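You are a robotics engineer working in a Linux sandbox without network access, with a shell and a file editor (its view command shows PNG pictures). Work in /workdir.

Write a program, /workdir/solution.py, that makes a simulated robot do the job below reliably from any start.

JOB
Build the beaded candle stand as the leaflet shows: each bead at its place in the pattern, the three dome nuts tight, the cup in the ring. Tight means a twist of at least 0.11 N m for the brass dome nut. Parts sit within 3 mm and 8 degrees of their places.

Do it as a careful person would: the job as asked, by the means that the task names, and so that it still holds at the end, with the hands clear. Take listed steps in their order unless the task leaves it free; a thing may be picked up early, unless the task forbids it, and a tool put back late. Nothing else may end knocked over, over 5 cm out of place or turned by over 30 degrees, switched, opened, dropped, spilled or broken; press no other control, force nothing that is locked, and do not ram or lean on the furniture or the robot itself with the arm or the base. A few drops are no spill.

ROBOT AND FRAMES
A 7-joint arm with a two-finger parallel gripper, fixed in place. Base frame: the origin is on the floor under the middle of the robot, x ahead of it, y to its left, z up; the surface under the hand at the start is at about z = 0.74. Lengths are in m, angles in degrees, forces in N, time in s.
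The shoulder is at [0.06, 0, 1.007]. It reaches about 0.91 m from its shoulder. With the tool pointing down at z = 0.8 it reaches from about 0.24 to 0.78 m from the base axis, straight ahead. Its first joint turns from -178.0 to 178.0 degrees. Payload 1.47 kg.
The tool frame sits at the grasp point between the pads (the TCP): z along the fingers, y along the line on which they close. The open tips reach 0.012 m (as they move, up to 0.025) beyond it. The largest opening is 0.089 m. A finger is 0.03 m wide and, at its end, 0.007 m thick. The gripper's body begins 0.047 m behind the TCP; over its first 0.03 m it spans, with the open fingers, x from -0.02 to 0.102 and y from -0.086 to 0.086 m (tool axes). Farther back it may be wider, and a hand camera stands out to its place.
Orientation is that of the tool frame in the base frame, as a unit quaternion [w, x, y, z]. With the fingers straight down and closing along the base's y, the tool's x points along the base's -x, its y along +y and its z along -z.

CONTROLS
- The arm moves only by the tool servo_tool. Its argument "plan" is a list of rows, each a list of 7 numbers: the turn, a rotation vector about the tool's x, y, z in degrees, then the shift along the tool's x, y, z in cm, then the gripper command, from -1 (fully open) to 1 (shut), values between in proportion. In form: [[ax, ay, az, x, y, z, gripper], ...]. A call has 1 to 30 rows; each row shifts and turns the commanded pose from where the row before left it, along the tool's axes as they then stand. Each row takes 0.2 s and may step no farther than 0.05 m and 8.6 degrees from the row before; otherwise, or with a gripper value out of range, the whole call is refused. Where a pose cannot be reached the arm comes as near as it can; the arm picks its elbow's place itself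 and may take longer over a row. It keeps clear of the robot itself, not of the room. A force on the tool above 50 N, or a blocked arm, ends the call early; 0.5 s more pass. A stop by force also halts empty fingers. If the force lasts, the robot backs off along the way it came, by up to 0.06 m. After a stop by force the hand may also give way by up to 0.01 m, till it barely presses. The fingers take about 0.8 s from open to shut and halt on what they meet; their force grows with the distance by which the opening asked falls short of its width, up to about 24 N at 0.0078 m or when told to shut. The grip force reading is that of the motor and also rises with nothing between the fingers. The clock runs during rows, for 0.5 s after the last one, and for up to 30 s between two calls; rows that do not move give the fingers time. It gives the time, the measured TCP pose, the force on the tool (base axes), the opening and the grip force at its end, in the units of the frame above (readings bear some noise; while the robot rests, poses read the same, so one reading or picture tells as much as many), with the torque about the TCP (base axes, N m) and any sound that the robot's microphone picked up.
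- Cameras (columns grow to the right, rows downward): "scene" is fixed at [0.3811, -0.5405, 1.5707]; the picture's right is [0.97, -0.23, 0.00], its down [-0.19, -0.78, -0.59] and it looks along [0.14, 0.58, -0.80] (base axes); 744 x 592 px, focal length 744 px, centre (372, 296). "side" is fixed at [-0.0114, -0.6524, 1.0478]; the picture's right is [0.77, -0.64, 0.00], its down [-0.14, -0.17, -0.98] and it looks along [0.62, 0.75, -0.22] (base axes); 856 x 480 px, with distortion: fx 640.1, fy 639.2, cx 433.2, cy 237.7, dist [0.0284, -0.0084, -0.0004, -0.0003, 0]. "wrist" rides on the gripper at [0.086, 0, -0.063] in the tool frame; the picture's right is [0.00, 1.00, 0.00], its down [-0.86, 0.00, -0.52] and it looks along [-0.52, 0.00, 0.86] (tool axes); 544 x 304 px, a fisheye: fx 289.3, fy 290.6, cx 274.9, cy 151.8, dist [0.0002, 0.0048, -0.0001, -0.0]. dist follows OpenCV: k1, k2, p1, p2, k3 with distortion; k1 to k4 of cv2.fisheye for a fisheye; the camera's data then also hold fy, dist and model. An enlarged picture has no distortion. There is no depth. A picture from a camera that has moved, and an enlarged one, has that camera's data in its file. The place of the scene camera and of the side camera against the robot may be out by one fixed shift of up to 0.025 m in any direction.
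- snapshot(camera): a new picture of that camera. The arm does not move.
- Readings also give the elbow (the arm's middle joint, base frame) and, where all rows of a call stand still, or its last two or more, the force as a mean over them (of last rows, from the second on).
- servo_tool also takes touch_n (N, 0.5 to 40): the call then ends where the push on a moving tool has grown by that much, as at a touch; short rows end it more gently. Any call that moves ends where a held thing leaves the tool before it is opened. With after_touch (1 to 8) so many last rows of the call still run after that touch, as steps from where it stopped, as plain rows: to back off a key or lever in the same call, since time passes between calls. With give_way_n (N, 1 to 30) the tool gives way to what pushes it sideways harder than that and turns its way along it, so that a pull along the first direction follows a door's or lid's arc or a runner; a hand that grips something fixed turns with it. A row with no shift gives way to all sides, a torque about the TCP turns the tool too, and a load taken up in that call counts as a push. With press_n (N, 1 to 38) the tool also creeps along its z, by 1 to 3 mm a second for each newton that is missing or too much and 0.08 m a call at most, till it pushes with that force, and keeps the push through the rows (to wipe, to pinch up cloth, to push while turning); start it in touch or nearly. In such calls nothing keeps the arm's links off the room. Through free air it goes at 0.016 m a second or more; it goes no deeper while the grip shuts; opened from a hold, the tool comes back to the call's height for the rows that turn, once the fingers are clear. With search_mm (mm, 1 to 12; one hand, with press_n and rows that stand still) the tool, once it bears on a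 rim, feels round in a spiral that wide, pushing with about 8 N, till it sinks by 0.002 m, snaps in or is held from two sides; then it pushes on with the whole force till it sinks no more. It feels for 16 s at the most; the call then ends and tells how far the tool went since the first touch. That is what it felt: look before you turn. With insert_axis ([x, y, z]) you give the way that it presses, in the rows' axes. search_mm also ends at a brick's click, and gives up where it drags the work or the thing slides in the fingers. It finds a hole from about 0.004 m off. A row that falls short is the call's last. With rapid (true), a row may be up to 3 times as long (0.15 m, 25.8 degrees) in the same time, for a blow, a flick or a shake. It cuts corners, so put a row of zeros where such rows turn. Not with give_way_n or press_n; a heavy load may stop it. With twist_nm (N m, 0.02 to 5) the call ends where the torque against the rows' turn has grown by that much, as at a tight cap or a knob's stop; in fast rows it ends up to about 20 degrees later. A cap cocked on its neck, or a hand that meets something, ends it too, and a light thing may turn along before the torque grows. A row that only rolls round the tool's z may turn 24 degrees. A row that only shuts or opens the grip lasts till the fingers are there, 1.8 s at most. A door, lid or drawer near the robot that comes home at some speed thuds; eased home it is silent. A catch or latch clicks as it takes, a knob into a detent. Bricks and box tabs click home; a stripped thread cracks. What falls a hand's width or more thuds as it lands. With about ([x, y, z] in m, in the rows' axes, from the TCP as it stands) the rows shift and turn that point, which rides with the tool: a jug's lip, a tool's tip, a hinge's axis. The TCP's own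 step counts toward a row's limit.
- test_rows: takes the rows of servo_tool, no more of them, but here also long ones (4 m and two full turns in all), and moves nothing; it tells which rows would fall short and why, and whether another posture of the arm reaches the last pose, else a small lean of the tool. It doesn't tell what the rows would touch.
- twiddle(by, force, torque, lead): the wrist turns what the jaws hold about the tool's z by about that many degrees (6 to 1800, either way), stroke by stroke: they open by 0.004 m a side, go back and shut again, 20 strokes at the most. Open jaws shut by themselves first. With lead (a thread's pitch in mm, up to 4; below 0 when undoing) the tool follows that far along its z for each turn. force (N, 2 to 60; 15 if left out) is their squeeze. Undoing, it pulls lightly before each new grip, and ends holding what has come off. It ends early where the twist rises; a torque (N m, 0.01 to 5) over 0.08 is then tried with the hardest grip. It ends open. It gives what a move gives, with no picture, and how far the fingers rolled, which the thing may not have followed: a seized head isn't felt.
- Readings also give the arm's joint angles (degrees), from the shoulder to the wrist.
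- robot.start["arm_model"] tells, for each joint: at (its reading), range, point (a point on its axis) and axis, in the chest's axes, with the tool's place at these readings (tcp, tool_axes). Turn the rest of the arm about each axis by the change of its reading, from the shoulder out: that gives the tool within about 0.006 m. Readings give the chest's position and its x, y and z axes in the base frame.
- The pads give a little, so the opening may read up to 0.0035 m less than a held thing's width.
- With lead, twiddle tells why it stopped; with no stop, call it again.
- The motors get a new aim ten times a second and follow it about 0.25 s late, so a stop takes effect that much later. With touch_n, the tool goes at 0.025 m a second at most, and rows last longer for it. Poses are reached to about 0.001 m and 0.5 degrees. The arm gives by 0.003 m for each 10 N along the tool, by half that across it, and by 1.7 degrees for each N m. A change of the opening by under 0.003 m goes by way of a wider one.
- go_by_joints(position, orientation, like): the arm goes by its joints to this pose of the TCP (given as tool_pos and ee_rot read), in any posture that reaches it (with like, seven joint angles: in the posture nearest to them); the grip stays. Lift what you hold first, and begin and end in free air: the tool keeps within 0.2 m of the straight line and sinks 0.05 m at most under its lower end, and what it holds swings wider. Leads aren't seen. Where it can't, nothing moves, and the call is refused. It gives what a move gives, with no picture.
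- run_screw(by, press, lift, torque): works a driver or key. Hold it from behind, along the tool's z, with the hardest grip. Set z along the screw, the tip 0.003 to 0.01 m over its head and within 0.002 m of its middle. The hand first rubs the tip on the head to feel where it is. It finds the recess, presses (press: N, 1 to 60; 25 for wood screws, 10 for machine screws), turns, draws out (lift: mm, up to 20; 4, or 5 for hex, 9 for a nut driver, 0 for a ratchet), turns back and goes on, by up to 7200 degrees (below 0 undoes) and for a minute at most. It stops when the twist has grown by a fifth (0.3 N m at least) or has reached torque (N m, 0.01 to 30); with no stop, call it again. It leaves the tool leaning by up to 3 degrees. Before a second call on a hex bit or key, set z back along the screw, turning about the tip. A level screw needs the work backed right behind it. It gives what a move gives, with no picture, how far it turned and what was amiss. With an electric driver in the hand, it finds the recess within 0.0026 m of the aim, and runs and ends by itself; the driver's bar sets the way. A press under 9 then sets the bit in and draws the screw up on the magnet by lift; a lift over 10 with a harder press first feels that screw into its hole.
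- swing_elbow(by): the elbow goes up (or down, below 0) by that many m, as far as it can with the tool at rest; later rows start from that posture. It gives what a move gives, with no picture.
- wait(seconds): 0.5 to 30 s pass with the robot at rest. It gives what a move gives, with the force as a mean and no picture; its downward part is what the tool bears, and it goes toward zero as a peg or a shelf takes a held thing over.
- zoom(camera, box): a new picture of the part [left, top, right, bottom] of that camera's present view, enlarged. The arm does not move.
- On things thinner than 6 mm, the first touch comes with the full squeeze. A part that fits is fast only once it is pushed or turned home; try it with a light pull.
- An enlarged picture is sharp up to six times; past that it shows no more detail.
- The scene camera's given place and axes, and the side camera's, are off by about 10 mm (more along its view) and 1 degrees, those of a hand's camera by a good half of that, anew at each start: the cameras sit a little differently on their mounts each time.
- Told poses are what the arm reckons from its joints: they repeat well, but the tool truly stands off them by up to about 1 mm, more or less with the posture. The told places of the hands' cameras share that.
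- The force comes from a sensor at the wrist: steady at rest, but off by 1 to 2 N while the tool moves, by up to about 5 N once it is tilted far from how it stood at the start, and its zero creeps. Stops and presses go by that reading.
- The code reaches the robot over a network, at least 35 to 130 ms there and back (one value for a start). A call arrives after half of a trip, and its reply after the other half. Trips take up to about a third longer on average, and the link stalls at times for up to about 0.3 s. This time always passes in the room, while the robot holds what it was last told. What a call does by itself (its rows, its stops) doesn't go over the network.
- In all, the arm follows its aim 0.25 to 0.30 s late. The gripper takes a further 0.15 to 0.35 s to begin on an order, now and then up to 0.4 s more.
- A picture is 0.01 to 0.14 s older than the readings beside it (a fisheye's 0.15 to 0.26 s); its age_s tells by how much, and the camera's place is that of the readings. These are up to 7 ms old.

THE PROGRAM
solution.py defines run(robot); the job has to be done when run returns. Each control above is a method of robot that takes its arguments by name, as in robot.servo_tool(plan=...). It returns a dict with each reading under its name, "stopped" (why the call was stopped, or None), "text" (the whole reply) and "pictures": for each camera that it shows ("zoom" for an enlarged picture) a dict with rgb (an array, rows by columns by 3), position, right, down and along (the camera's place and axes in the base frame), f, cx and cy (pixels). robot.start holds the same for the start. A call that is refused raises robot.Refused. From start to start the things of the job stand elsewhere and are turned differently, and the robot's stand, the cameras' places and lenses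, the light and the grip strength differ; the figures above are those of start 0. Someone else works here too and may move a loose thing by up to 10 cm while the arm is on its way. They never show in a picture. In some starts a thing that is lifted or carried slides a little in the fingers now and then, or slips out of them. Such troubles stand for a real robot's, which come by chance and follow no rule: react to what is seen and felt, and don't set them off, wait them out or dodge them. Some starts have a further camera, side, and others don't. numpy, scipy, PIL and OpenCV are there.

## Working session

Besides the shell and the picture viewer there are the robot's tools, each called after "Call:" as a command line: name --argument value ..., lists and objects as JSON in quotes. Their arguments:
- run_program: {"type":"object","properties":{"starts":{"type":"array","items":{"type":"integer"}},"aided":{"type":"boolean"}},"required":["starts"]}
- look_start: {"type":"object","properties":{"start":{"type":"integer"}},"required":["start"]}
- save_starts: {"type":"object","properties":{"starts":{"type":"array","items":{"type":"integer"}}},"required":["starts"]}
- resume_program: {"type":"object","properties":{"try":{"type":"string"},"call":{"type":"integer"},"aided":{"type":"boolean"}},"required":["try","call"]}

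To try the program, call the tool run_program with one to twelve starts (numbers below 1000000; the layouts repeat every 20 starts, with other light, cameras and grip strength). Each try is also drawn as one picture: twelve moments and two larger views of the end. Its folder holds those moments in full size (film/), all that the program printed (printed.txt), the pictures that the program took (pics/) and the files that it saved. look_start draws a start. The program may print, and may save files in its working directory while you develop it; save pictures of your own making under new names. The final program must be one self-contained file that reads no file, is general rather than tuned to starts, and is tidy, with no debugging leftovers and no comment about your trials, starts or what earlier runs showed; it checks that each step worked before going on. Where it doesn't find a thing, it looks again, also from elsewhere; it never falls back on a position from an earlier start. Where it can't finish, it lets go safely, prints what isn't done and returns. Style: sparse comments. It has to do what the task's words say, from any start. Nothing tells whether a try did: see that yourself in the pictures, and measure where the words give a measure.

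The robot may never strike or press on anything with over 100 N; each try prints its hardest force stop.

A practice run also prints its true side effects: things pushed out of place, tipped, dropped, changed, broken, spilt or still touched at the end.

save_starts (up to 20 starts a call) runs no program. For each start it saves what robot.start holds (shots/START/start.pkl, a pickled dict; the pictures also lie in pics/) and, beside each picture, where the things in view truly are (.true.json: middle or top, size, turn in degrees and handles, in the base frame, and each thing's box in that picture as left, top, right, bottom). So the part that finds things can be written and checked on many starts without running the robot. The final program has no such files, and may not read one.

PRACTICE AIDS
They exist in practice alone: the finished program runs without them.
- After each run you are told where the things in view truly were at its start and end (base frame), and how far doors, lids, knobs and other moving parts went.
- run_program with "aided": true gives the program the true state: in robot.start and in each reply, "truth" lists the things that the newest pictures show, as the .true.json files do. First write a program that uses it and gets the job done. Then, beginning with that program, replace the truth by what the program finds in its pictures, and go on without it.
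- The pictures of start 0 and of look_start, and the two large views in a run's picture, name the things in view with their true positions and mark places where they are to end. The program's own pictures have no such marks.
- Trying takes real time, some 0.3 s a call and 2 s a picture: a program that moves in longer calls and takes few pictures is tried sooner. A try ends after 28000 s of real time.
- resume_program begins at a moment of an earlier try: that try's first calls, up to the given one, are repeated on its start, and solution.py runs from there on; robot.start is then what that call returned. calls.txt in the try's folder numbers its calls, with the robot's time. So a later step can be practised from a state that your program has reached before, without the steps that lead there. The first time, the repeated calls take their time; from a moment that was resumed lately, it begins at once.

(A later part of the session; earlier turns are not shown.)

View /workdir/runs/036_start66/film.png

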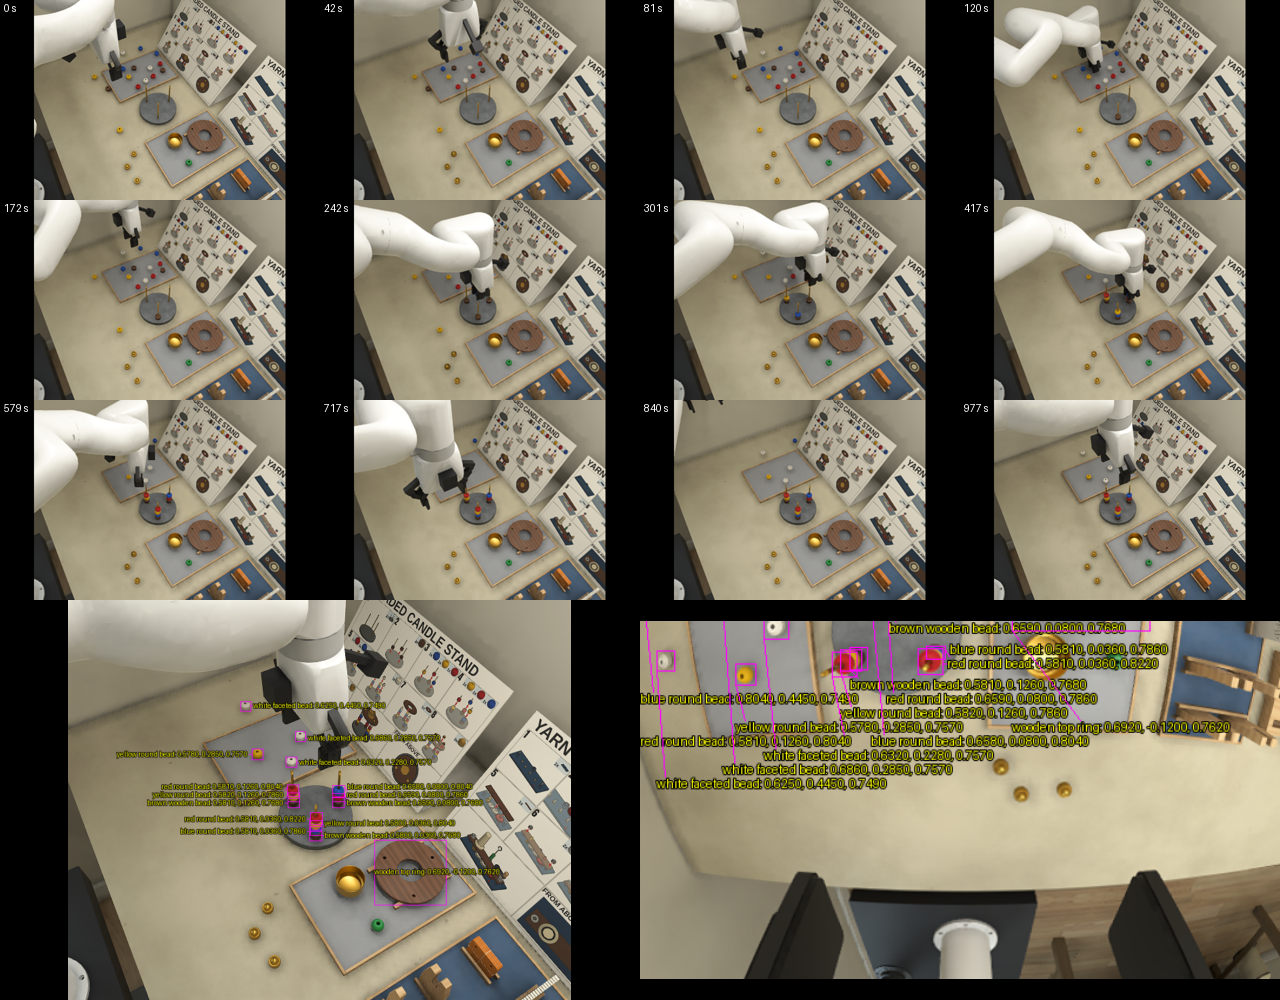

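```bash
cd /workdir && cat src/a_model.py src/b_vision.py
```

```text
"""Builds the beaded candle stand: beads layer by layer, ring, dome nuts, cup."""
from collections import namedtuple
from functools import partial

import cv2
import numpy as np
from scipy.optimize import least_squares
from scipy.spatial.transform import Rotation

# The leaflet's steps 2 to 6, for the front right, front left and back rod.
PATTERN = (
    ("brown", "brown", "brown"),
    ("blue", "yellow", "red"),
    ("yellow", "red", "blue"),
    ("red", "blue", "yellow"),
    ("white", "white", "white"),
)
ROD_ANGLES = (-120, 120, 0)

MM = 0.001
UP = np.array([0.0, 0.0, 1.0])
TABLE_Z = 0.74
FELT_Z = TABLE_Z + 8 * MM
RIM_Z = TABLE_Z + 12 * MM
BASE_RADIUS, BASE_HEIGHT = 75 * MM, 19 * MM
ROD_CIRCLE, ROD_TOP = 52 * MM, 125 * MM
BEAD_HEIGHT = 18 * MM
RING_SEAT = BASE_HEIGHT + len(PATTERN) * BEAD_HEIGHT
RING_TOP, RING_BORE = RING_SEAT + 8 * MM, 24 * MM
CUP_FOOT = 12 * MM
GRASP_DEPTH = 6.8 * MM


class Failure(Exception):
    """A step that could not be done."""


class Pose(namedtuple("Pose", "p R")):
    def __call__(self, points):
        return np.asarray(points) @ self.R.T + self.p

    def __matmul__(self, other):
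        return Pose(self(other.p), self.R @ other.R)

    def inverse(self):
        return Pose(-self.p @ self.R, self.R.T)

    def shifted(self, by):
        return Pose(self.p + by, self.R)


def turn(axis, degrees):
    return Rotation.from_euler(axis, degrees, degrees=True).as_matrix()


def rotation(vector):
    return cv2.Rodrigues(np.array(vector, float))[0]


def rotation_vector(R):
    return Rotation.from_matrix(R).as_rotvec()


def unit(v):
    return v / np.linalg.norm(v, axis=-1, keepdims=True)


def flat(v):
    return np.linalg.norm(np.asarray(v)[..., :2], axis=-1)


def at_height(p, z):
    return np.array([p[0], p[1], z])


def heading(v):
    return np.degrees(np.arctan2(v[1], v[0]))


def lean(R):
    return np.degrees(np.arccos(np.clip(R[2, 2], -1, 1)))


def wrap(angle, period=360):
    return (angle + period / 2) % period - period / 2


def circle(radius, z=0.0, n=48):
    a = np.arange(n) * 2 * np.pi / n
    return np.c_[radius * np.cos(a), radius * np.sin(a), np.full(n, z)]


def lathe(profile_mm, n=48):
    return np.concatenate([circle(r * MM, z * MM, n) for r, z in profile_mm])


RODS = np.array([turn("z", a) @ [ROD_CIRCLE, 0, 0] for a in ROD_ANGLES])

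# A convex piece whose outline shows as an edge. face is +-1 for a circle on a top or bottom face.
Piece = namedtuple("Piece", "points colour face", defaults=(0,))
# depth: how far below the part's middle the finger tips go.
Kind = namedtuple("Kind", "radius half depth colour pieces")


def bead_kind(colour, profile, n=48):
    body = lathe(profile + [(r, -z) for r, z in profile], n)
    pieces = [Piece(body, colour)]
    for face in (1, -1):
        pieces.append(Piece(lathe([(2.95, 8.25 * face)]), "hole", face))
        if colour == "white":
            pieces.append(Piece(lathe([(profile[-1][0], 9 * face)], n), "edge", face))
    return Kind(11.5 * MM, 9 * MM, GRASP_DEPTH, colour, pieces)


BALL = [(np.sqrt(11.5 ** 2 - z ** 2), z) for z in np.linspace(0, 9, 9)]
DOME_NUT = ([(9.6, -9), (10.3, -8.2), (10.3, 0.2), (9.6, 1)]
            + [(8 * np.cos(a), 1 + 8 * np.sin(a)) for a in np.linspace(0.3, 1.5, 7)])
FALLEN_NUT_LEANS, FALLEN_CUP_LEANS = (60, 90, 132, 165), (25, 68)
KINDS = {
    "red": bead_kind("red", BALL),
    "blue": bead_kind("blue", BALL),
    "yellow": bead_kind("gold", BALL),
    "green": bead_kind("green", BALL),
    "brown": bead_kind("brown", [(11.6, 6.0), (8.6, 9)]),
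    "white": bead_kind("white", [(11.6, 4.05), (7.05, 9)], 12),
    "nut": Kind(10.5 * MM, 9 * MM, GRASP_DEPTH, "gold",
                [Piece(lathe(DOME_NUT), "brass"), Piece(lathe([(2.7, -9)]), "hole", -1)]),
    "cup": Kind(26.8 * MM, 17 * MM, -4 * MM, "gold",
                [Piece(lathe([(21.7, -17), (26.8, -5), (26.8, 17)], 72), "gold"),
                 Piece(lathe([(25.5, 17)], 72), "hole", 1),
                 Piece(lathe([(21.7, -17)], 72), "edge", -1)]),
    "ring": Kind(66 * MM, 4 * MM, 10 * MM, "brown",
                 [Piece(lathe([(65.5, -4), (66, -3.5), (66, 3.5), (65.5, 4)], 120), "brown"),
                  Piece(circle(RING_BORE, 4 * MM), "edge", 1)]
                 + [Piece(rod + circle(3.33 * MM, 4 * MM), "hole", 1) for rod in RODS]),
}
BEADS = ("red", "blue", "yellow", "green", "brown", "white")
BASE = Piece(lathe([(74.8, 0), (74.8, 18), (73.8, 19)], 120), "grey")


def rod_piece(length, at=np.zeros(3)):
    """The free end of a rod, with its tip at the given place."""
    return Piece(at + lathe([(2.4, -length / MM), (2.48, -1.4), (1.5, 0)], 24), "gold")


def lowest_point(kind, R):
    """How far a part so turned reaches below its middle."""
    return -(KINDS[kind].pieces[0].points @ R[2]).min()


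# ---------------------------------------------------------------- pictures

TABLE_COLOUR = np.array([180.0, 170.0, 135.0])


def ramp(x, zero, one):
    return np.clip((x - zero) / (one - zero), 0, 1)


def chroma(rgb):
    log = np.log(rgb + 6)
    return log[..., 0] - log[..., 1], log[..., 2] - log[..., 1]


def likeness(rgb, colour):
    """From 0 to 1, how well white-balanced pixels match a colour."""
    a, b = chroma(rgb)
    if colour == "red":
        return ramp(a + 1.2 * np.minimum(b, 0), 0.1, 0.5)
    if colour == "blue":
        return ramp(b, 0.05, 0.35)
    if colour == "green":
        return ramp(np.maximum(a, b), -0.08, -0.25)
    if colour == "gold":
        return ramp(b, -0.42, -0.72) * ramp(a, -0.15, -0.03)
    if colour == "brown":
        return (ramp(a, 0.09, 0.16) * ramp(a + 0.65 * b, -0.04, 0.0)
                * ramp(a + 1.2 * b, 0.18, 0.08))
    if colour == "grey":
        return ramp(b - a, -0.2, -0.13) * ramp(b - a, 0.2, 0.1)
    return ramp(np.hypot(a - 0.03, b + 0.14), 0.2, 0.12)


def contrast(inside, outside, colour):
    """From 0 to 1, how much two colours look like the sides of such a piece's edge."""
    if colour == "hole":
        return ramp(np.log((outside.max(-1) + 6) / (inside.max(-1) + 6)), 0.05, 0.45)
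    if colour == "brass":
        return ramp(chroma(outside)[1] - chroma(inside)[1], 0.04, 0.35)
    if colour in ("edge", "white"):
        return ramp(np.abs(np.log((outside + 15) / (inside + 15))).max(-1), 0.02, 0.12)
    return ramp(likeness(inside, colour) - likeness(outside, colour), 0.0, 0.7)


class View:
    """A picture of the hand camera, without distortion."""

    def __init__(self, picture, hand, mount, gain):
        self.raw = cv2.GaussianBlur(picture["rgb"].astype(np.float32), (0, 0), 0.9)
        self.f = picture["f"]
        self.centre = np.array([picture["cx"], picture["cy"]]) - 0.5
        self.size = np.array(self.raw.shape[1::-1])
        self.hand = hand
        self.adjust(mount, gain)

    def adjust(self, mount, gain):
        self.camera = self.hand @ mount
        self.rgb = self.raw * np.float32(gain)

    def project(self, points):
        c = (np.asarray(points) - self.camera.p) @ self.camera.R
        return self.centre + self.f * c[..., :2] / np.maximum(c[..., 2:], 1e-3)

    def scale(self, point):
        return self.f / ((point - self.camera.p) @ self.camera.R[:, 2])

    def contains(self, uv, margin=2):
        return ((uv > margin) & (uv < self.size - 1 - margin)).all(-1)

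    def above_fingers(self, points):
        d = (points - self.camera.p) @ self.hand.R
        tip = self.hand.inverse()(self.camera.p) - [19 * MM, 0, 26 * MM]
        return d[..., 0] / d[..., 2] > tip[0] / tip[2]

    def along_ray(self, point, z):
        d = point - self.camera.p
        return self.camera.p + d * (z - self.camera.p[2]) / d[2]

    def sample(self, uv, image=None):
        uv = np.asarray(uv, np.float32)
        grid = uv.reshape(len(uv), -1, 2)
        image = self.rgb if image is None else image
        out = cv2.remap(image, grid, None, cv2.INTER_LINEAR, borderMode=cv2.BORDER_REPLICATE)
        return out.reshape(uv.shape[:-1] + (3,))


# ---------------------------------------------------------------- fitting shapes to edges

Fit = namedtuple("Fit", "pose support score")


def best_fit(fits):
    return max(fits, key=lambda fit: fit.score)


def outlines(view, pieces, pose, keep=None):
    """For each visible piece: its index, points on its outline and the outward normals."""
    for index, piece in enumerate(pieces):
        world = pose(piece.points)
        if piece.face and piece.face * pose.R[:, 2] @ unit(view.camera.p - world[0]) < 0.25:
            continue
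        uv = view.project(world)
        hull = cv2.convexHull(uv.astype(np.float32), returnPoints=False)[:, 0]
        hull = np.r_[hull, hull[0]]
        sides = np.diff(uv[hull], axis=0)
        run = np.r_[0, np.cumsum(np.linalg.norm(sides, axis=1))]
        count = 36 if piece.colour == "hole" and np.ptp(piece.points[:, 0]) < 10 * MM else 100
        s = (np.arange(count) + 0.5) / count * run[-1]
        k = np.searchsorted(run, s) - 1
        w = ((s - run[k]) / (run[k + 1] - run[k]))[:, None]
        points = piece.points[hull[k]] * (1 - w) + piece.points[hull[k + 1]] * w
        normals = unit(sides[k][:, ::-1] * [1, -1])
        seen = view.contains(view.project(pose(points)), 5)
        if keep is not None:
            seen &= keep(pose(points))
        if seen.any():
            yield index, points[seen], normals[seen]


def find_edges(view, uv, normals, colour, reach):
    """The likeliest edge within reach pixels along each normal, and its weight."""
    side = 3
    t = np.arange(-np.ceil(reach) - side, np.ceil(reach) + side + 1)
    rgb = view.sample(uv[:, None] + t[:, None] * normals[:, None])
    weight = contrast(rgb[:, :-2 * side], rgb[:, 2 * side:], colour)
    slope = np.linalg.norm(rgb[:, side + 1:1 - side] - rgb[:, side - 1:-side - 1], axis=2)
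    t = t[side:-side]
    rank = np.sqrt(slope) * (weight + 0.02) * np.exp(-0.5 * (t / reach) ** 2)
    rows, k = np.arange(len(uv)), np.clip(rank.argmax(1), 1, len(t) - 2)
    a, b, c = slope[rows, k - 1], slope[rows, k], slope[rows, k + 1]
    offset = t[k] + np.clip(0.5 * (a - c) / np.minimum(a - 2 * b + c, -1e-6), -1, 1)
    return uv + offset[:, None] * normals, weight[rows, k]


def slide_to_match(view, pieces, pose, reach, keep=None):
    """Shifts the shape across the line of sight, by up to reach, to where it matches best."""
    scale = view.scale(pose.p)
    step = max(2.0, reach * scale / 16)
    image = cv2.GaussianBlur(view.rgb, (0, 0), step / 2)
    ticks = np.arange(-16, 17) * step
    ticks = ticks[np.abs(ticks) <= reach * scale + 1]
    shifts = np.stack(np.meshgrid(ticks, ticks), -1).reshape(-1, 2)
    total = -0.05 * (flat(shifts) / (reach * scale)) ** 2
    for index, points, normals in outlines(view, pieces, pose, keep):
        uv = view.project(pose(points))[::2] + shifts[:, None]
        across = 1.5 * step * normals[::2]
        colour = pieces[index].colour
        match = contrast(view.sample(uv - across, image), view.sample(uv + across, image), colour)
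        total = total + match.mean(1)
    return pose.shifted(view.camera.R[:, :2] @ shifts[total.argmax()] / scale)


def fit_shape(view, pieces, pose, spread, reach, axes=np.eye(3), keep=None, slack=1.5):
    """Refines a pose. spread: how far it may be off, in mm along and degrees about the axes."""
    sigma = np.r_[np.array(spread[:3]) * MM, np.radians(spread[3:])]

    def posed(x):
        x = x * sigma
        return Pose(pose.p + axes @ x[:3], rotation(axes @ x[3:]) @ pose.R)

    x = np.zeros(6)
    for span in np.geomspace(max(4.0, reach * view.scale(pose.p)), 2 * slack, 5):
        found = []
        for index, points, normals in outlines(view, pieces, posed(x), keep):
            uv = view.project(posed(x)(points))
            edges = find_edges(view, uv, normals, pieces[index].colour, span)
            found.append((np.full(len(uv), index), points, normals, *edges))
        if not found:
            return Fit(pose, np.zeros(len(pieces)), 0.0)
        owner, points, normals, edges, weight = map(np.concatenate, zip(*found))

        def misfit(x):
            return ((view.project(posed(x)(points)) - edges) * normals).sum(1)

        r = misfit(x)
        J = np.stack([(misfit(x + d) - r) / 0.01 for d in 0.01 * np.eye(6)], 1)
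        for _ in range(4):
            w = weight / (1 + (r / (0.3 * span)) ** 2)
            x = x - np.linalg.solve(J.T * w @ J + np.eye(6), J.T @ (w * r) + x)
            r = misfit(x)
    good = ramp(weight, 0.1, 0.5) * np.exp(-0.5 * (r / slack) ** 2)
    support = [good[owner == i].mean() if (owner == i).any() else 0.0 for i in range(len(pieces))]
    return Fit(posed(x), np.array(support), (good - 0.4).sum() / 100)


def gold_kind(rgb):
    """Yellow paint is purer than brass."""
    a, b = chroma(rgb)
    deep = b <= np.percentile(b, 35)
    pure = np.median(b[deep]) < -1.15 and np.median(a[deep] / -b[deep]) < 0.22
    return "yellow" if pure else "nut"


def looks_like(view, kind, pose):
    k = KINDS[kind]
    disc = np.concatenate([circle(k.radius * share) for share in (0.55, 0.65, 0.75)])
    uv = view.project(pose.p + disc @ (pose.R if kind == "ring" else view.camera.R).T)
    uv = uv[view.contains(uv)]
    if len(uv) < 50:
        return False
    rgb = view.sample(uv)
    if likeness(rgb, k.colour).mean() < (0.8 if kind == "white" else 0.4):
        return False
    return kind not in ("yellow", "nut") or gold_kind(rgb) == kind


def fit_part(view, kind, pose, spread, reach, axes=np.eye(3), keep=None):
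    """Finds a part near a pose and fits it."""
    pieces = KINDS[kind].pieces
    while reach > 3 * MM:
        pose = slide_to_match(view, pieces, pose, reach, keep)
        reach /= 3
    spins = (0, 10, 20) if kind == "white" else (0,)
    slack = max(1.5, 0.3 * MM * view.scale(pose.p)) if kind == "nut" else 1.5
    return best_fit(fit_shape(view, pieces, Pose(pose.p, pose.R @ turn("z", spin)), spread,
                              0.15 * KINDS[kind].radius, axes, keep, slack) for spin in spins)


def convincing(view, kind, fit):
    return fit.support[0] > 0.45 and looks_like(view, kind, fit.pose)


def likely_bores(view, middle):
    """Attitudes of a bead: those that put its bore on a dark spot, and those that hide it."""
    toward = unit(view.camera.p - middle)
    across = unit(np.cross(toward, view.camera.R[:, 1]))
    facing = np.array([across, np.cross(toward, across), toward]).T
    angles = [(a, tilt) for tilt in range(3, 76, 8) for a in range(0, 360, 8)]
    turns = facing @ Rotation.from_euler("ZY", angles, degrees=True).as_matrix()

    def brightness(radius):
        points = middle + circle(radius, 8.5 * MM, 12) @ turns.transpose(0, 2, 1)
        return np.log(view.sample(view.project(points)).max(-1) + 6)

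    darkness = np.minimum(brightness(5 * MM) - brightness(1.8 * MM), 0.5).mean(1)
    hidden = [facing @ turn("z", a) @ turn("y", 85) for a in range(0, 180, 20)]
    return list(turns[np.argsort(-darkness)[:2]]) + hidden


def find_bead(view, kind, near):
    """The pose of a loose bead, upright or not, or None."""
    best = fit_part(view, kind, Pose(near, np.eye(3)), (10, 10, 10, 0.3, 0.3, 20), 12.6 * MM)
    if not (best.support[1] > 0.6 and convincing(view, kind, best)):
        fallen = best_fit(
            fit_part(view, kind, Pose(best.pose.p, R), (10, 10, 10, 15, 15, 15), 4 * MM)
            for R in likely_bores(view, best.pose.p))
        if fallen.score > best.score + 0.08:
            best = fallen
    mere_paper = kind == "white" and best.support[0] < 0.72 and best.support[1:].max() < 0.4
    if mere_paper or not convincing(view, kind, best):
        return None
    p, R = best.pose
    return Pose(p, R if R[2, 2] > 0 else R @ turn("x", 180))


def find_nut(view, near):
    """The pose of a loose nut, or None. Its sides mirror the floor, so its height is not fitted."""
    def resting(p, R):
        return Pose(view.along_ray(p, near[2] - KINDS["nut"].half + lowest_point("nut", R)), R)

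    def settle(p, R, reaches, play):
        for reach in reaches:
            p = slide_to_match(view, KINDS["nut"].pieces, resting(p, R), reach * MM).p
        return fit_part(view, "nut", resting(p, R), (5, 5, 0.3, play, play, play), 0)

    def credible(fit):
        bore_shows = fit.pose.R[:, 2] @ unit(fit.pose.p - view.camera.p) > 0.5
        return (lean(fit.pose.R) > 45 and fit.score > max(upright.score + 0.19, 0.25)
                and (fit.support[1] > 0.35 or not bore_shows))

    upright = settle(near, np.eye(3), (12, 4), 0.3)
    fallen = [settle(upright.pose.p, turn("z", angle) @ turn("y", tilt), (4,), 6)
              for tilt in FALLEN_NUT_LEANS for angle in range(0, 360, 30)]
    best = best_fit([upright, *filter(credible, fallen)])
    return best.pose if best.support[0] > 0.4 and looks_like(view, "nut", best.pose) else None


def find_cup(view, near):
    """The pose of the loose cup, upright or not, or None."""
    best = fit_part(view, "cup", Pose(near, np.eye(3)), (10, 10, 10, 0.3, 0.3, 20), 29.5 * MM)
    tipped = [(turn("z", angle) @ turn("y", tilt), 8)
              for tilt in FALLEN_CUP_LEANS for angle in range(0, 360, 30)]
    fallen = best_fit(fit_part(view, "cup", Pose(best.pose.p, R), (3, 3, 3) + (play,) * 3, 8 * MM)
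                      for R, play in tipped + [(turn("y", 180), 0.1)])
    if fallen.score > best.score + 0.3 and convincing(view, "cup", fallen):
        best = fallen
    return best.pose if convincing(view, "cup", best) else None


def find_ring(view, near):
    pieces = KINDS["ring"].pieces
    pose = slide_to_match(view, pieces[:1], Pose(near, np.eye(3)), 25 * MM)
    pose = fit_shape(view, pieces[:2], pose, (10, 10, 10, 0.5, 0.5, 0.01), 5 * MM).pose
    brightness = view.sample(view.project(pose(circle(ROD_CIRCLE, 4 * MM, 360)))).sum(1)
    folded = np.tile(np.log(brightness + 10).reshape(3, 120).sum(0), 3)
    angle = np.convolve(folded, np.ones(5), "same")[120:240].argmin()
    pose = Pose(pose.p, pose.R @ turn("z", wrap(angle, 120)))
    fit = fit_shape(view, pieces, pose, (5, 5, 5, 2, 2, 3), 2 * MM)
    return fit.pose if fit.support[0] > 0.4 and np.median(fit.support[2:]) > 0.5 else None


def find_part(view, kind, near):
    if kind in BEADS:
        return find_bead(view, kind, near)
    return {"nut": find_nut, "cup": find_cup, "ring": find_ring}[kind](view, near)


def clear_of_fingers(view, gap):
    """A test of which points the fingers neither hide nor touch in the picture."""
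    to_hand = view.hand.inverse()
    eye = to_hand(view.camera.p)

    def keep(points):
        points = to_hand(points)
        x, y, z = (points + np.linspace(0, 0.8, 60)[:, None, None] * (eye - points)).T
        out = np.abs(y) - gap / 2
        hidden = ((np.abs(x) < 18 * MM) & (out > -0.3 * MM) & (out < 16 * MM)
                  & (z < finger_reach(gap) + 2 * MM))
        return ~hidden.any(1)

    return keep


def find_held(view, kind, held, gap):
    """The pose in the hand of the part between the fingers, or None."""
    spread = {"ring": (5, 2, 3, 3, 3, 3), "cup": (5, 1, 2, 0.5, 3, 1),
              "nut": (5, 1, 0.01, 0.01, 0.01, 0.01)}.get(kind, (5, 2, 2, 3, 6, 20))
    before = view.hand @ held
    fit = fit_part(view, kind, before, spread, 8 * MM, view.hand.R, clear_of_fingers(view, gap))
    pose = fit.pose
    if kind == "nut":
        # Its sides mirror the dark fingers, so its size tells nothing of its distance.
        ray = unit(pose.p - view.camera.p)
        pose = pose.shifted(ray * (ray @ (before.p - pose.p)))
        if fit.support[0] < 0.58:
            return None
    return view.hand.inverse() @ pose if convincing(view, kind, fit) else None


def find_fitted(view, kind, due):
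    """The pose of a part that should be on the stand, or None."""
    def keep(points):
        return (points[:, 2] > due.p[2]) | (kind != "cup")

    fit = fit_part(view, kind, due, (1, 1, 3, 0.3, 0.3, 20), 4 * MM, keep=keep)
    return fit.pose if convincing(view, kind, fit) else None


def find_tip(view, near, free):
    """The tip of a rod that is bare over the given length, or None."""
    length = min(free, 30 * MM)
    pieces = [rod_piece(length)]

    def keep(points):
        return points[:, 2] > points[:, 2].max() - 0.9 * length

    pose = Pose(near, np.eye(3))
    for reach in (6 * MM, 2 * MM):
        pose = slide_to_match(view, pieces, pose, reach, keep)
    pose = Pose(view.along_ray(pose.p, near[2]), pose.R)
    fit = fit_shape(view, pieces, pose, (5, 5, 0.01, 0.5, 0.5, 0.01), 2.5 * MM, keep=keep)
    return fit.pose.p if fit.support[0] > 0.5 else None


def stand_pieces(fitted=()):
    """The base, the rods' bare ends, and the parts on them that the ring does not hide."""
    pieces = [BASE]
    for rod in RODS:
        covered = max([BASE_HEIGHT] + [p[2] + KINDS[kind].half for kind, p in fitted
                                       if kind == "ring" or flat(p - rod) < MM])
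        if covered < ROD_TOP:
            pieces.append(rod_piece(ROD_TOP - covered, rod + ROD_TOP * UP))
    for kind, p in reversed(fitted):
        body = KINDS[kind].pieces[0]
        pieces.append(body._replace(points=body.points + p))
        if kind == "ring":
            break
    return pieces


def find_stand(view, fitted, pose, reach):
    """The pose of the partly built stand, if it is within reach of the given one, or None."""
    while reach > 3 * MM:
        pose = Pose(view.along_ray(slide_to_match(view, [BASE], pose, reach).p, TABLE_Z), pose.R)
        reach /= 3
    pieces = stand_pieces(fitted)
    best = best_fit(fit_shape(view, pieces, Pose(pose.p, pose.R @ turn("z", angle)),
                              (5, 5, 0.01, 0.01, 0.01, 3), 3 * MM) for angle in range(-40, 41, 5))
    return best.pose if best.support[0] > 0.2 and np.sort(best.support)[-3] > 0.4 else None


def find_bare_stand(view, near):
    """The stand's full pose as a camera sees it whose mount is still unknown, or None."""
    pose = slide_to_match(view, [BASE], Pose(near, np.eye(3)), 35 * MM)
    pose = fit_shape(view, [BASE], pose, (15, 15, 15, 0.05, 0.05, 0.01), 8 * MM).pose
    gold = cv2.GaussianBlur(likeness(view.rgb, "gold"), (0, 0), 5)
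    gold = np.dstack([gold] * 3)
    rods = RODS[:, None] + np.linspace(BASE_HEIGHT, ROD_TOP, 20)[:, None] * UP
    turned = [Pose(pose.p, pose.R @ turn("z", a)) for a in range(-60, 60, 2)]
    pose = max(turned, key=lambda q: np.sqrt(view.sample(view.project(q(rods)), gold)).sum())
    for reach in (10 * MM, 4 * MM):
        fit = fit_shape(view, stand_pieces(), pose, (10, 10, 10, 2, 2, 4), reach)
        pose = fit.pose
    return pose if fit.support[0] > 0.4 and np.median(fit.support[1:]) > 0.55 else None


def solve_mount(views, poses, told):
    """The camera's true mount and the stand's place, from views of it all round."""
    marks = np.r_[RODS + BASE_HEIGHT * UP, RODS + ROD_TOP * UP]
    seen = [view.camera.inverse()(pose(marks)) for view, pose in zip(views, poses)]

    def unpack(x):
        return (Pose(told.p + x[:3], told.R @ rotation(x[3:6])),
                Pose(at_height(x[6:8], TABLE_Z), rotation(x[8] * UP)))

    def misfit(x):
        mount, stand = unpack(x)
        errors = [(view.hand @ mount)(c) - stand(marks) for view, c in zip(views, seen)]
        return np.r_[np.ravel(errors), 0.02 * x[:3], 0.02 * x[3:6]] / MM

    guess = np.r_[np.zeros(6), poses[0].p[:2], np.radians(heading(poses[0].R[:, 0]))]
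    result = least_squares(misfit, guess, x_scale=MM)
    return *unpack(result.x), np.sqrt(np.mean(result.fun ** 2)) * MM


# ---------------------------------------------------------------- maps from above

Thing = namedtuple("Thing", "kind p")


def disc(diameter):
    return cv2.getStructuringElement(cv2.MORPH_ELLIPSE, (diameter, diameter))


def spots(score, valid, inner, outer, threshold):
    """Middles of the patches that fill a disc of the inner diameter but not the outer one."""
    def mean(kernel):
        total, seen = (
            cv2.filter2D(np.float32(a), -1, kernel / kernel.sum(), borderType=cv2.BORDER_CONSTANT)
            for a in (score * valid, valid))
        return total / np.maximum(seen, 0.5)

    core = np.pad(disc(inner), (outer + 10 - inner) // 2)
    band = disc(outer + 10) - np.pad(disc(outer), 5)
    response = cv2.GaussianBlur(mean(core) - mean(band), (0, 0), 2.5)
    peaks = (response > threshold) & (response == cv2.dilate(response, np.ones((inner, inner))))
    return np.argwhere(peaks)


def patches(mask):
    mask = cv2.morphologyEx(mask.astype(np.uint8), cv2.MORPH_OPEN, disc(3))
    return cv2.findContours(mask, cv2.RETR_EXTERNAL, cv2.CHAIN_APPROX_NONE)[0]


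class Map:
    """A view laid flat at a height, a pixel to the millimetre."""
    CORNER = np.array([0.18, -0.70, RIM_Z])
    GRID = CORNER + np.moveaxis(np.mgrid[:720, :1400, :1][..., 0], 0, -1) * MM

    def __init__(self, view, z=RIM_Z):
        self.view, self.grid = view, self.GRID + (z - RIM_Z) * UP
        self.valid = self.covers(self.grid)
        self.rgb = view.sample(view.project(self.grid))

    def covers(self, points):
        return self.view.contains(self.view.project(points)) & self.view.above_fingers(points)

    def things(self):
        if not self.valid.any():
            return []
        left, top, width, height = cv2.boundingRect(self.valid.astype(np.uint8))
        window = np.s_[top:top + height, left:left + width]
        rgb, valid, grid = self.rgb[window], self.valid[window], self.grid[window]
        bluish = patches(likeness(rgb, "blue") * valid > 0.05)
        other_kits = [cv2.convexHull(patch) for patch in bluish if cv2.contourArea(patch) > 4000]
        found = []

        def filled(score, size=15):
            return cv2.morphologyEx(np.float32(score * valid), cv2.MORPH_CLOSE, disc(size))

        def add(kind, score, *shape):
            for i, j in spots(score, valid, *shape).tolist():
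                taken = any(flat(t.p - grid[i, j]) < (36 if t.kind == "cup" else 15) * MM
                            for t in found if t.kind not in ("base", "ring"))
                foreign = any(cv2.pointPolygonTest(kit, (j, i), False) > 0 for kit in other_kits)
                if self.covers(grid[i, j] + circle(13 * MM)).all() and not taken and not foreign:
                    name = kind or gold_kind(rgb[max(i - 8, 0):i + 9, max(j - 8, 0):j + 9])
                    found.append(Thing(name, grid[i, j]))

        gold = likeness(rgb, "gold")
        add("base", filled(likeness(rgb, "grey")), 141, 171, 0.7)
        add("ring", filled(likeness(rgb, "brown")), 125, 145, 0.6)
        add("cup", filled(gold, 31), 47, 71, 0.7)
        add(None, filled(gold), 17, 31, 0.55)
        for colour in ("red", "blue", "green", "brown"):
            add(colour, filled(likeness(rgb, colour)), 17, 31, 0.55)
        blue = cv2.morphologyEx(np.log(rgb[..., 2] + 6), cv2.MORPH_CLOSE, disc(11))
        bright = ramp(cv2.morphologyEx(blue, cv2.MORPH_TOPHAT, disc(29)), 0.08, 0.28)
        add("white", bright * filled(likeness(rgb, "white"), 3), 15, 29, 0.55)
        return found


def find_trays(maps):
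    """The felt floors of the trays, each as (pose, half sizes)."""
    felt = sum(likeness(m.rgb, "grey") * m.valid for m in maps)
    felt = felt / np.maximum(sum(m.valid.astype(int) for m in maps), 1)
    trays = []
    for patch in patches(felt > 0.5):
        cells = np.ascontiguousarray(patch[:, 0, ::-1])
        middle, size, angle = cv2.minAreaRect(cells)
        if min(size) < 120 or cv2.contourArea(cv2.convexHull(cells)) < 0.88 * size[0] * size[1]:
            continue
        R = turn("z", wrap(angle, 90))
        local = (cells - middle) @ R[:2, :2]
        low, high = (np.array([np.median(c[np.abs(c - end(c)) < 6]) for c in local.T])
                     for end in (np.min, np.max))
        centre = Map.CORNER + np.r_[middle + R[:2, :2] @ (low + high) / 2, 0] * MM
        trays.append((Pose(centre, R), ((high - low) / 2 + 1) * MM))
    return trays
```

```bash
cd /workdir && cat src/c_arm.py src/d_plan.py
```

```text
# ---------------------------------------------------------------- arm and hand camera

SHOULDER = np.array([0.06, 0.0, 1.007])
UPPER_ARM, FOREARM, FOREARM_KINK = 0.2977, 0.3512, np.radians(12.7)
WRIST_OFFSET, WRIST_TO_TCP = 0.076, 0.247
STRETCH_LIMIT, ROLL_LIMIT, LEAST_BEND = 0.632, 160, 18
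WIDEST_GAP = 89 * MM
TRAVEL_Z = TABLE_Z + ROD_TOP + 65 * MM


class Aim(namedtuple("Aim", "p phi tilt", defaults=(0,))):
    """A pose of the hand. phi heads toward its camera, and a tilt above 0 lowers the camera."""

    @property
    def pose(self):
        return Pose(np.asarray(self.p, float), orientation(self.phi, self.tilt))

    def shifted(self, by):
        return self._replace(p=self.p + by)


def orientation(phi, tilt=0):
    return turn("z", phi) @ turn("y", tilt) * [1, -1, -1]


def aim_point(local, target, phi, tilt=0):
    """The aim that brings a point of the hand to a target."""
    return Aim(target - orientation(phi, tilt) @ local, phi, tilt)


def bearing(p):
    return heading(p - SHOULDER)


def headings(p, step=10, through=0):
    """The hand's headings that the wrist allows over a place, in steps through the given one."""
    options = through + step * np.arange(-540 // step, 540 // step + 1)
    return options[np.abs(options - bearing(p)) <= ROLL_LIMIT]


def finger_reach(gap):
    return 25 * MM - 13 * MM * ((gap - 14 * MM) / (75 * MM)) ** 2


def posture(aim):
    """With the elbow up: the distance from shoulder to wrist, the wrist's bend and its roll."""
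    p, R = aim.pose
    hinge = np.cross(UP, unit(at_height(p - SHOULDER, 0)))
    for _ in range(3):
        outward = np.cross(R[:, 2], hinge)
        wrist = p - WRIST_TO_TCP * R[:, 2] - WRIST_OFFSET * outward - SHOULDER
        stretch = np.linalg.norm(wrist)
        cosine = (stretch ** 2 + FOREARM ** 2 - UPPER_ARM ** 2) / (2 * stretch * FOREARM)
        dip = np.arccos(min(cosine, 1)) + FOREARM_KINK - np.arcsin(wrist[2] / stretch)
        forearm = np.cos(dip) * unit(at_height(wrist, 0)) - np.sin(dip) * UP
        hinge = unit(np.cross(forearm, R[:, 2]))
    return stretch, np.degrees(np.arccos(forearm @ R[:, 2])), -heading(outward @ R)


def reachable(aim):
    stretch, bend, roll = posture(aim)
    plain = bearing(aim.p) - aim.phi
    extra = wrap(roll - plain)
    return (0.15 < stretch < STRETCH_LIMIT and bend > LEAST_BEND
            and abs(extra) < 70 and abs(plain + extra) <= ROLL_LIMIT + 1)


def drawn_in(aim):
    """The aim, brought toward the shoulder as far as the arm's reach needs."""
    while posture(aim)[0] > STRETCH_LIMIT + 3 * MM and flat(aim.p - SHOULDER) > 0.3:
        aim = aim.shifted(-2 * MM * unit(at_height(aim.p - SHOULDER, 0)))
    return aim


def raised(aim, z=TRAVEL_Z):
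    return drawn_in(aim._replace(p=at_height(aim.p, max(aim.p[2], z))))


class Arm:
    def __init__(self, robot):
        self.robot = robot
        self.opening = WIDEST_GAP
        self.sync(robot.start)

    @property
    def pose(self):
        w, x, y, z = self.reply["ee_rot"]
        return Pose(np.array(self.reply["tool_pos"]), Rotation.from_quat([x, y, z, w]).as_matrix())

    @property
    def gap(self):
        return self.reply["finger_gap"]

    def sync(self, reply):
        """Goes on from the measured pose, as the robot does after a stop."""
        self.reply = reply
        self.commanded = p, R = self.pose
        plain = bearing(p) - reply["joint angles"][6]
        self.aim = Aim(p, plain + wrap(heading(R[:, 0]) - plain), -np.degrees(np.arcsin(R[2, 0])))

    def move(self, aim, step=None, rest=0, **options):
        """Goes straight to an aim and rests for so many rows. Tells whether it got there."""
        start = self.aim
        step = step or (40 * MM if self.opening else 25 * MM)
        swing = np.hypot(aim.phi - start.phi, aim.tilt - start.tilt)
        count = int(max(np.linalg.norm(aim.p - start.p) / step, swing / 7.5)) + 1
        grip = 1 - 2 * self.opening / WIDEST_GAP
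        rows, path = [], []
        for share in np.arange(1, count + 1) / count:
            goal = drawn_in(Aim(*(a + share * (b - a) for a, b in zip(start, aim)))).pose
            change = self.commanded.inverse() @ goal
            row = np.r_[np.degrees(rotation_vector(change.R)), 100 * change.p, grip].round(2)
            self.commanded = self.commanded @ Pose(row[3:6] / 100, rotation(np.radians(row[:3])))
            rows.append(row.tolist())
            path.append(goal.p)
        rows += [[0.0] * 6 + rows[-1][6:]] * rest
        path += path[-1:] * rest
        for first in range(0, len(rows), 30):
            self.reply = self.robot.servo_tool(plan=rows[first:first + 30], **options)
            short = np.linalg.norm(self.pose.p - path[first:first + 30][-1])
            if self.reply["stopped"] or short > 6 * MM:
                self.sync(self.reply)
                return False
        self.aim = drawn_in(aim)
        return np.linalg.norm(self.aim.p - aim.p) < MM

    def go(self, aim, **options):
        if not self.move(aim, **options):
            raise Failure(f"the arm did not get there ({self.reply['stopped'] or 'out of reach'})")
        # Rows are relative, so the reckoned pose is kept near the measured one.
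        p, R = self.commanded.inverse() @ self.pose
        self.commanded = self.commanded @ Pose(0.4 * p, rotation(0.3 * rotation_vector(R)))

    def rise(self):
        high = raised(self.aim)
        if high.p[2] > self.aim.p[2] + 2 * MM:
            self.go(high)

    def travel(self, aim):
        """Goes to an aim over everything on the table, and comes to rest."""
        self.rise()
        high = raised(aim)
        if np.linalg.norm(high.p - aim.p) > 2 * MM:
            self.go(high)
        self.go(aim, rest=2)

    def grip(self, opening):
        self.opening = opening
        self.go(self.aim)

    def twisted(self):
        """The elbow wanders as the arm works, until a joint would come to its end."""
        return abs(self.reply["joint angles"][2]) > 35

    def reset_posture(self, aim):
        self.move(raised(self.aim, aim.p[2]))
        x, y, z, w = Rotation.from_matrix(aim.pose.R).as_quat().tolist()
        self.sync(self.robot.go_by_joints(position=aim.p.tolist(), orientation=[w, x, y, z],
                                          like=[0, -10, 0, 105, 0, 85, -aim.phi]))


def camera_pose(picture):
    axes = np.array([picture["right"], picture["down"], picture["along"]]).T
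    return Pose(np.array(picture["position"]), Rotation.from_matrix(axes).as_matrix())


class Eye:
    def __init__(self, robot, arm):
        self.robot, self.arm = robot, arm
        picture = robot.snapshot(camera="wrist")["pictures"]["wrist"]
        self.f, self.centre = picture["f"], np.array([picture["cx"], picture["cy"]])
        self.size = np.array(picture["rgb"].shape[1::-1])
        self.told = self.mount = arm.pose.inverse() @ camera_pose(picture)
        self.gain = np.ones(3)

    def zoom(self, middle, half):
        half = np.minimum(half, self.size / 2)
        middle = np.clip(middle, half, self.size - half)
        box = np.r_[middle - half, middle + half].round().astype(int).tolist()
        picture = self.robot.zoom(camera="wrist", box=box)["pictures"]["zoom"]
        # The camera's axes are told with more digits than the tool's.
        hand = Pose(self.arm.pose.p, camera_pose(picture).R @ self.told.R.T)
        return View(picture, hand, self.mount, self.gain)

    def wide(self):
        return self.zoom(self.centre, 0.57 * self.f)

    def look(self, target, radius):
        c = (self.arm.pose @ self.mount).inverse()(target)
        middle = self.centre + self.f * np.arctan2(flat(c), c[2]) * c[:2] / max(flat(c), 1e-9)
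        return self.zoom(middle, np.clip(self.f * radius / np.linalg.norm(c), 30, 0.57 * self.f))


# ---------------------------------------------------------------- room for the hand

FINGER_HALF_WIDTH = 16 * MM
JAW_SLACK = 4.5 * MM
TIP_MARGIN, LEAST_DEPTH = 2.2 * MM, 3.2 * MM
# How much it counts against a grasp that the part is so many mm off the pads' middle.
SHIFT_COSTS = {0: 0, 4: 3.2, -4: 3.2, 8: 6.4, -8: 6.4, 11: 30, -11: 30}
UPRIGHT = 12
SIDE_ROOM = 0.2

Grasp = namedtuple("Grasp", "aim width")


def hand_boxes(gap):
    """The hand as boxes in mm: least and most x, least and most |y|, height over the tips."""
    g, body = gap / MM / 2, finger_reach(gap) / MM + 47
    return MM * np.array([
        [-16, 16, g, g + 7, 0, 45],
        [-8, 8, g, g + 14, 8, 45],
        [-16, 16, g - 5, g + 19, 36, 75],
        [-10, 10, g, g + 38, 48, 72],
        [-10, 10, g, min(g + 54, 90), 58, 105],
        [-26, 32, -1, 53, body, body + 18],
        [-30, 34, -1, 53, body + 18, body + 38],
        [-35, 38, -1, 53, body + 38, body + 70],
        [-60, 0, -1, 18, body + 38, body + 80],
        [0, 95, -1, 12, body + 40, body + 90],
        [66, 126, -1, 22, body + 4, body + 70],
        [-55, 55, -1, 55, body + 70, 350],
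        [-125, 125, -1, 125, 210, 350]])


def clearance(aim, gap, points):
    x, y, z = aim.pose.inverse()(points).T
    local = np.array([x, np.abs(y), finger_reach(gap) - z])
    boxes = hand_boxes(gap)[:, :, None]
    outside = np.maximum(boxes[:, ::2] - local, local - boxes[:, 1::2])
    return (np.linalg.norm(np.maximum(outside, 0), axis=1) + np.minimum(outside.max(1), 0)).min()


def line(a, b, step):
    return np.linspace(a, b, int(np.linalg.norm(np.subtract(b, a)) / step) + 2)


def drum(radius, foot, top, step=6 * MM):
    """Points on the side and the top of an upright cylinder."""
    profile = np.r_[line([radius, foot], [radius, top], step)[1:],
                    line([radius, top], [0, top], step)[1:]]
    return np.concatenate([circle(r, z, int(9 * r / step) + 1) for r, z in profile])


class Table:
    """What is known of the things on the table."""

    def __init__(self):
        self.stand = None
        self.trays = []
        self.loose = []
        self.fitted = []
        self.battens = []
        self.failed_grasps = []

    def floor(self, p):
        if flat(p - self.stand.p) < BASE_RADIUS:
            return TABLE_Z + (RING_TOP if p[2] > TABLE_Z + RING_TOP else BASE_HEIGHT)
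        on_tray = any((np.abs(pose.inverse()(p)[:2]) < half).all() for pose, half in self.trays)
        return FELT_Z if on_tray else TABLE_Z

    def forget(self, p, within=15 * MM):
        self.loose = [t for t in self.loose if flat(t.p - p) > within]

    def note(self, kind, p):
        self.forget(p)
        self.loose.append(Thing(kind, p))
        if kind == "ring" and not self.battens:
            self.battens = [p + MM * line([-76, y, -4], [76, y, -4], 4) for y in (-46, -38, 38, 46)]

    def bounds(self):
        """The least and the most x and y of the trays and the stand."""
        corners = [pose(np.c_[half * [[1, 1], [1, -1], [-1, 1], [-1, -1]], np.zeros(4)])
                   for pose, half in self.trays]
        corners = np.concatenate(corners + [self.stand(circle(2 * BASE_RADIUS))])
        return corners.min(0), corners.max(0)

    def could_bear(self, kind, p):
        """Whether a part may lie at a place: before the leaflet, or on top of the stand."""
        return (kind in KINDS and p[0] < self.bounds()[1][0] + 0.04
                and p[2] - self.floor(p) < 0.05)

    def remoteness(self, p):
        """How far a place is beside or behind the trays, where leaflets and other kits are."""
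        low, high = self.bounds()
        return max(p[0] - high[0], min(max(low[1] - p[1], p[1] - high[1]), p[0] - low[0] + 0.05), 0)

    def trespass(self, aim, gap):
        """A cost for reaching toward the leaflet behind the trays, or what stands beside them."""
        corners = hand_boxes(gap)[:, [[0, 3, 4], [1, 3, 4], [0, 3, 5], [1, 3, 5]]]
        corners = np.hstack([corners * [1, 1, -1], corners * [1, -1, -1]]) + finger_reach(gap) * UP
        x, y, h = np.moveaxis(aim.pose(corners) - TABLE_Z * UP, 2, 0)
        low, high = self.bounds()
        aside = np.maximum(low[1] - y, y - high[1])
        if aside[:-1].max() > SIDE_ROOM:
            return np.inf
        behind = (x - high[0] - 12 * MM - 0.55 * h).max()
        beside = (aside - 40 * MM - 0.2 * h).max()
        return (4 * max(behind, 0) + 0.15 * max(beside, 0)) / MM

    def cheapest(self, options, gap, obstacles):
        """Of (cost, aim) pairs, the aim that is best once the room for the hand is counted in."""
        best, least = None, np.inf
        for cost, aim in sorted(options, key=lambda option: option[0]):
            if cost >= least:
                break
            room = clearance(aim, gap, obstacles) / MM if reachable(aim) else -1
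            if room > 0:
                cost += 40 * ramp(room, 3.5, 0) + 4 * ramp(room, 12, 3.5) + self.trespass(aim, gap)
                cost += sum(30 for p, phi, _ in self.failed_grasps
                            if flat(p - aim.p) < 25 * MM and abs(wrap(phi - aim.phi, 180)) < 25)
                if cost < least:
                    best, least = aim, cost
        return best

    def obstacles(self, but=None):
        """Points on everything, but for the part that lies at the given place and its floor."""
        points = [self.stand(drum(BASE_RADIUS, 0, BASE_HEIGHT))] + self.battens
        points += [self.stand(rod + drum(3 * MM, BASE_HEIGHT, ROD_TOP)) for rod in RODS]
        for kind, p in self.fitted:
            k = KINDS[kind]
            foot = BASE_HEIGHT - p[2] if kind == "ring" else -k.half
            points.append(self.stand(p + drum(k.radius + MM, foot, k.half)))
        for pose, half in self.trays:
            for out, z in MM * np.array([(5, 0), (0, 0), (-6, -4)]):
                corners = np.c_[(half + out) * [[1, 1], [1, -1], [-1, -1], [-1, 1]], np.full(4, z)]
                points += [pose(line(corners[i - 1], corners[i], 4 * MM)) for i in range(4)]
        for kind, p in self.loose:
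            k = KINDS[kind]
            if but is None or flat(p - but) > 12 * MM:
                points.append(p + drum(k.radius, -k.half, k.half))
        points = np.concatenate(points)
        return points if but is None else points[points[:, 2] > self.floor(but) + MM]

    def grasp(self, kind, part, phi_now):
        """The best way to take a part, or None."""
        if kind == "ring":
            return self.ring_grasp(part, phi_now)
        k = KINDS[kind]
        width = 2 * k.radius
        upright = lean(part.R) < UPRIGHT
        height = lowest_point(kind, part.R) - TIP_MARGIN
        wanted = k.depth if part.R[2, 2] > 0.7 else GRASP_DEPTH
        options = []
        for tilt in range(-40, 26, 5):
            sine, cosine = np.sin(np.radians(tilt)), np.cos(np.radians(tilt))
            holds = []
            for shift, cost in SHIFT_COSTS.items():
                deepest = (height - FINGER_HALF_WIDTH * abs(sine) + shift * MM * sine) / cosine
                holds += [(cost + 2 * (wanted - depth) / MM,
                           [shift * MM, 0, finger_reach(width) - depth])
                          for depth in min(wanted, deepest) - np.array([0, 3.4]) * MM
                          if depth >= min(LEAST_DEPTH, wanted)]
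            for phi in headings(part.p, through=0 if upright else heading(part.R[:, 2])):
                R = orientation(phi, tilt)
                cost = 0.01 * abs(phi - phi_now) + 0.15 * abs(tilt)
                righting, left = righting_tilt(kind, part.R[:, 2] @ R)
                cost += 12 * (tilt != 0) if upright else 0.6 * left
                for extra, local in holds:
                    if kind == "nut" and not upright:
                        extra += 4 * max(least_height(local, width, righting) - k.radius, 0) / MM
                    options.append((cost + extra, Aim(part.p - R @ local, phi, tilt)))
        aim = self.cheapest(options, width + 2 * JAW_SLACK, self.obstacles(part.p))
        return aim and Grasp(aim, width)

    def ring_grasp(self, ring, phi_now):
        """One finger goes into the ring's bore, the other outside its rim."""
        inner, outer = np.sqrt(RING_BORE ** 2 - (15 * MM) ** 2), KINDS["ring"].radius
        width, normal = outer - inner, ring.R[:, 2]
        swing = wrap(heading(self.stand.R[:, 0]) - heading(ring.R[:, 0]), 120)
        options = []
        for phi in headings(ring.p):
            slope = np.degrees(np.arctan2(normal @ turn("z", phi)[:, 0], normal[2]))
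            tilt = np.clip(5 * round(slope / 5), -50, 25)
            R = orientation(phi, tilt)
            for side in np.array([1, -1]) * (inner + outer) / 2:
                spot = ring.p - side * unit(R[:, 1] - normal * (normal @ R[:, 1]))
                from_hole = abs(wrap(heading(ring.inverse()(spot)), 120))
                cost = 0.002 * abs(phi - phi_now) - 0.1 * from_hole + lean(-R.T @ ring.R)
                height = spot[2] - self.floor(spot) - 1.5 * MM - FINGER_HALF_WIDTH * abs(R[2, 0])
                if reachable(aim_point([0, side, 15 * MM], self.stand(ROD_TOP * UP), phi + swing)):
                    options += [(cost - depth / MM,
                                 aim_point((finger_reach(width) - depth) * UP, spot, phi, tilt))
                                for depth in np.minimum([7 * MM, 3 * MM], height)]
        aim = self.cheapest(options, width + 2 * JAW_SLACK, self.obstacles(ring.p))
        return aim and Grasp(aim, width)

    def put_down(self, kind, held, hand, gap):
        """An aim that sets the held part on a free spot of the table, as upright as may be."""
        tilt = righting_tilt(kind, held.R[:, 2])[0]
        underside = lowest_point(kind, orientation(0, tilt) @ held.R)
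        height = max(underside + 0.5 * MM, least_height(held.p, gap, tilt))
        obstacles = self.obstacles()
        options = []
        for x in np.arange(0.38, 0.56, 0.02):
            for y in np.arange(-0.24, 0.25, 0.02):
                spot = np.array([x, y, TABLE_Z + height])
                room = flat(obstacles - spot).min()
                if room > KINDS[kind].radius + 0.03 and self.floor(spot) == TABLE_Z:
                    cost = 10 * flat(spot - hand.p) - 200 * min(room, 0.075)
                    options += [(cost + 0.01 * abs(phi - hand.phi),
                                 aim_point(held.p, spot, phi, tilt)) for phi in headings(spot, 20)]
        return self.cheapest(options, gap + 2 * JAW_SLACK, obstacles)


def least_height(local, gap, tilt):
    """How low a point of the tilted hand can go before the finger tips come near the floor."""
    down = -orientation(0, tilt)[2]
    return FINGER_HALF_WIDTH * abs(down[0]) + (finger_reach(gap) * UP - local) @ down + TIP_MARGIN


def righting_tilt(kind, axis):
    """The hand's tilt that best stands up a part with this axis in the hand, and the lean left."""
    tilts = np.arange(-52, 26)
    up = -axis[0] * np.sin(np.radians(tilts)) - axis[2] * np.cos(np.radians(tilts))
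    leans = np.degrees(np.arccos(np.clip(np.abs(up) if kind in BEADS else up, -1, 1)))
    # A nut that would topple back is first laid on its side.
    goal = 90 if kind == "nut" and leans.min() > 45 else 0
    best = np.abs(leans - goal).argmin()
    return tilts[best], leans[best]
```

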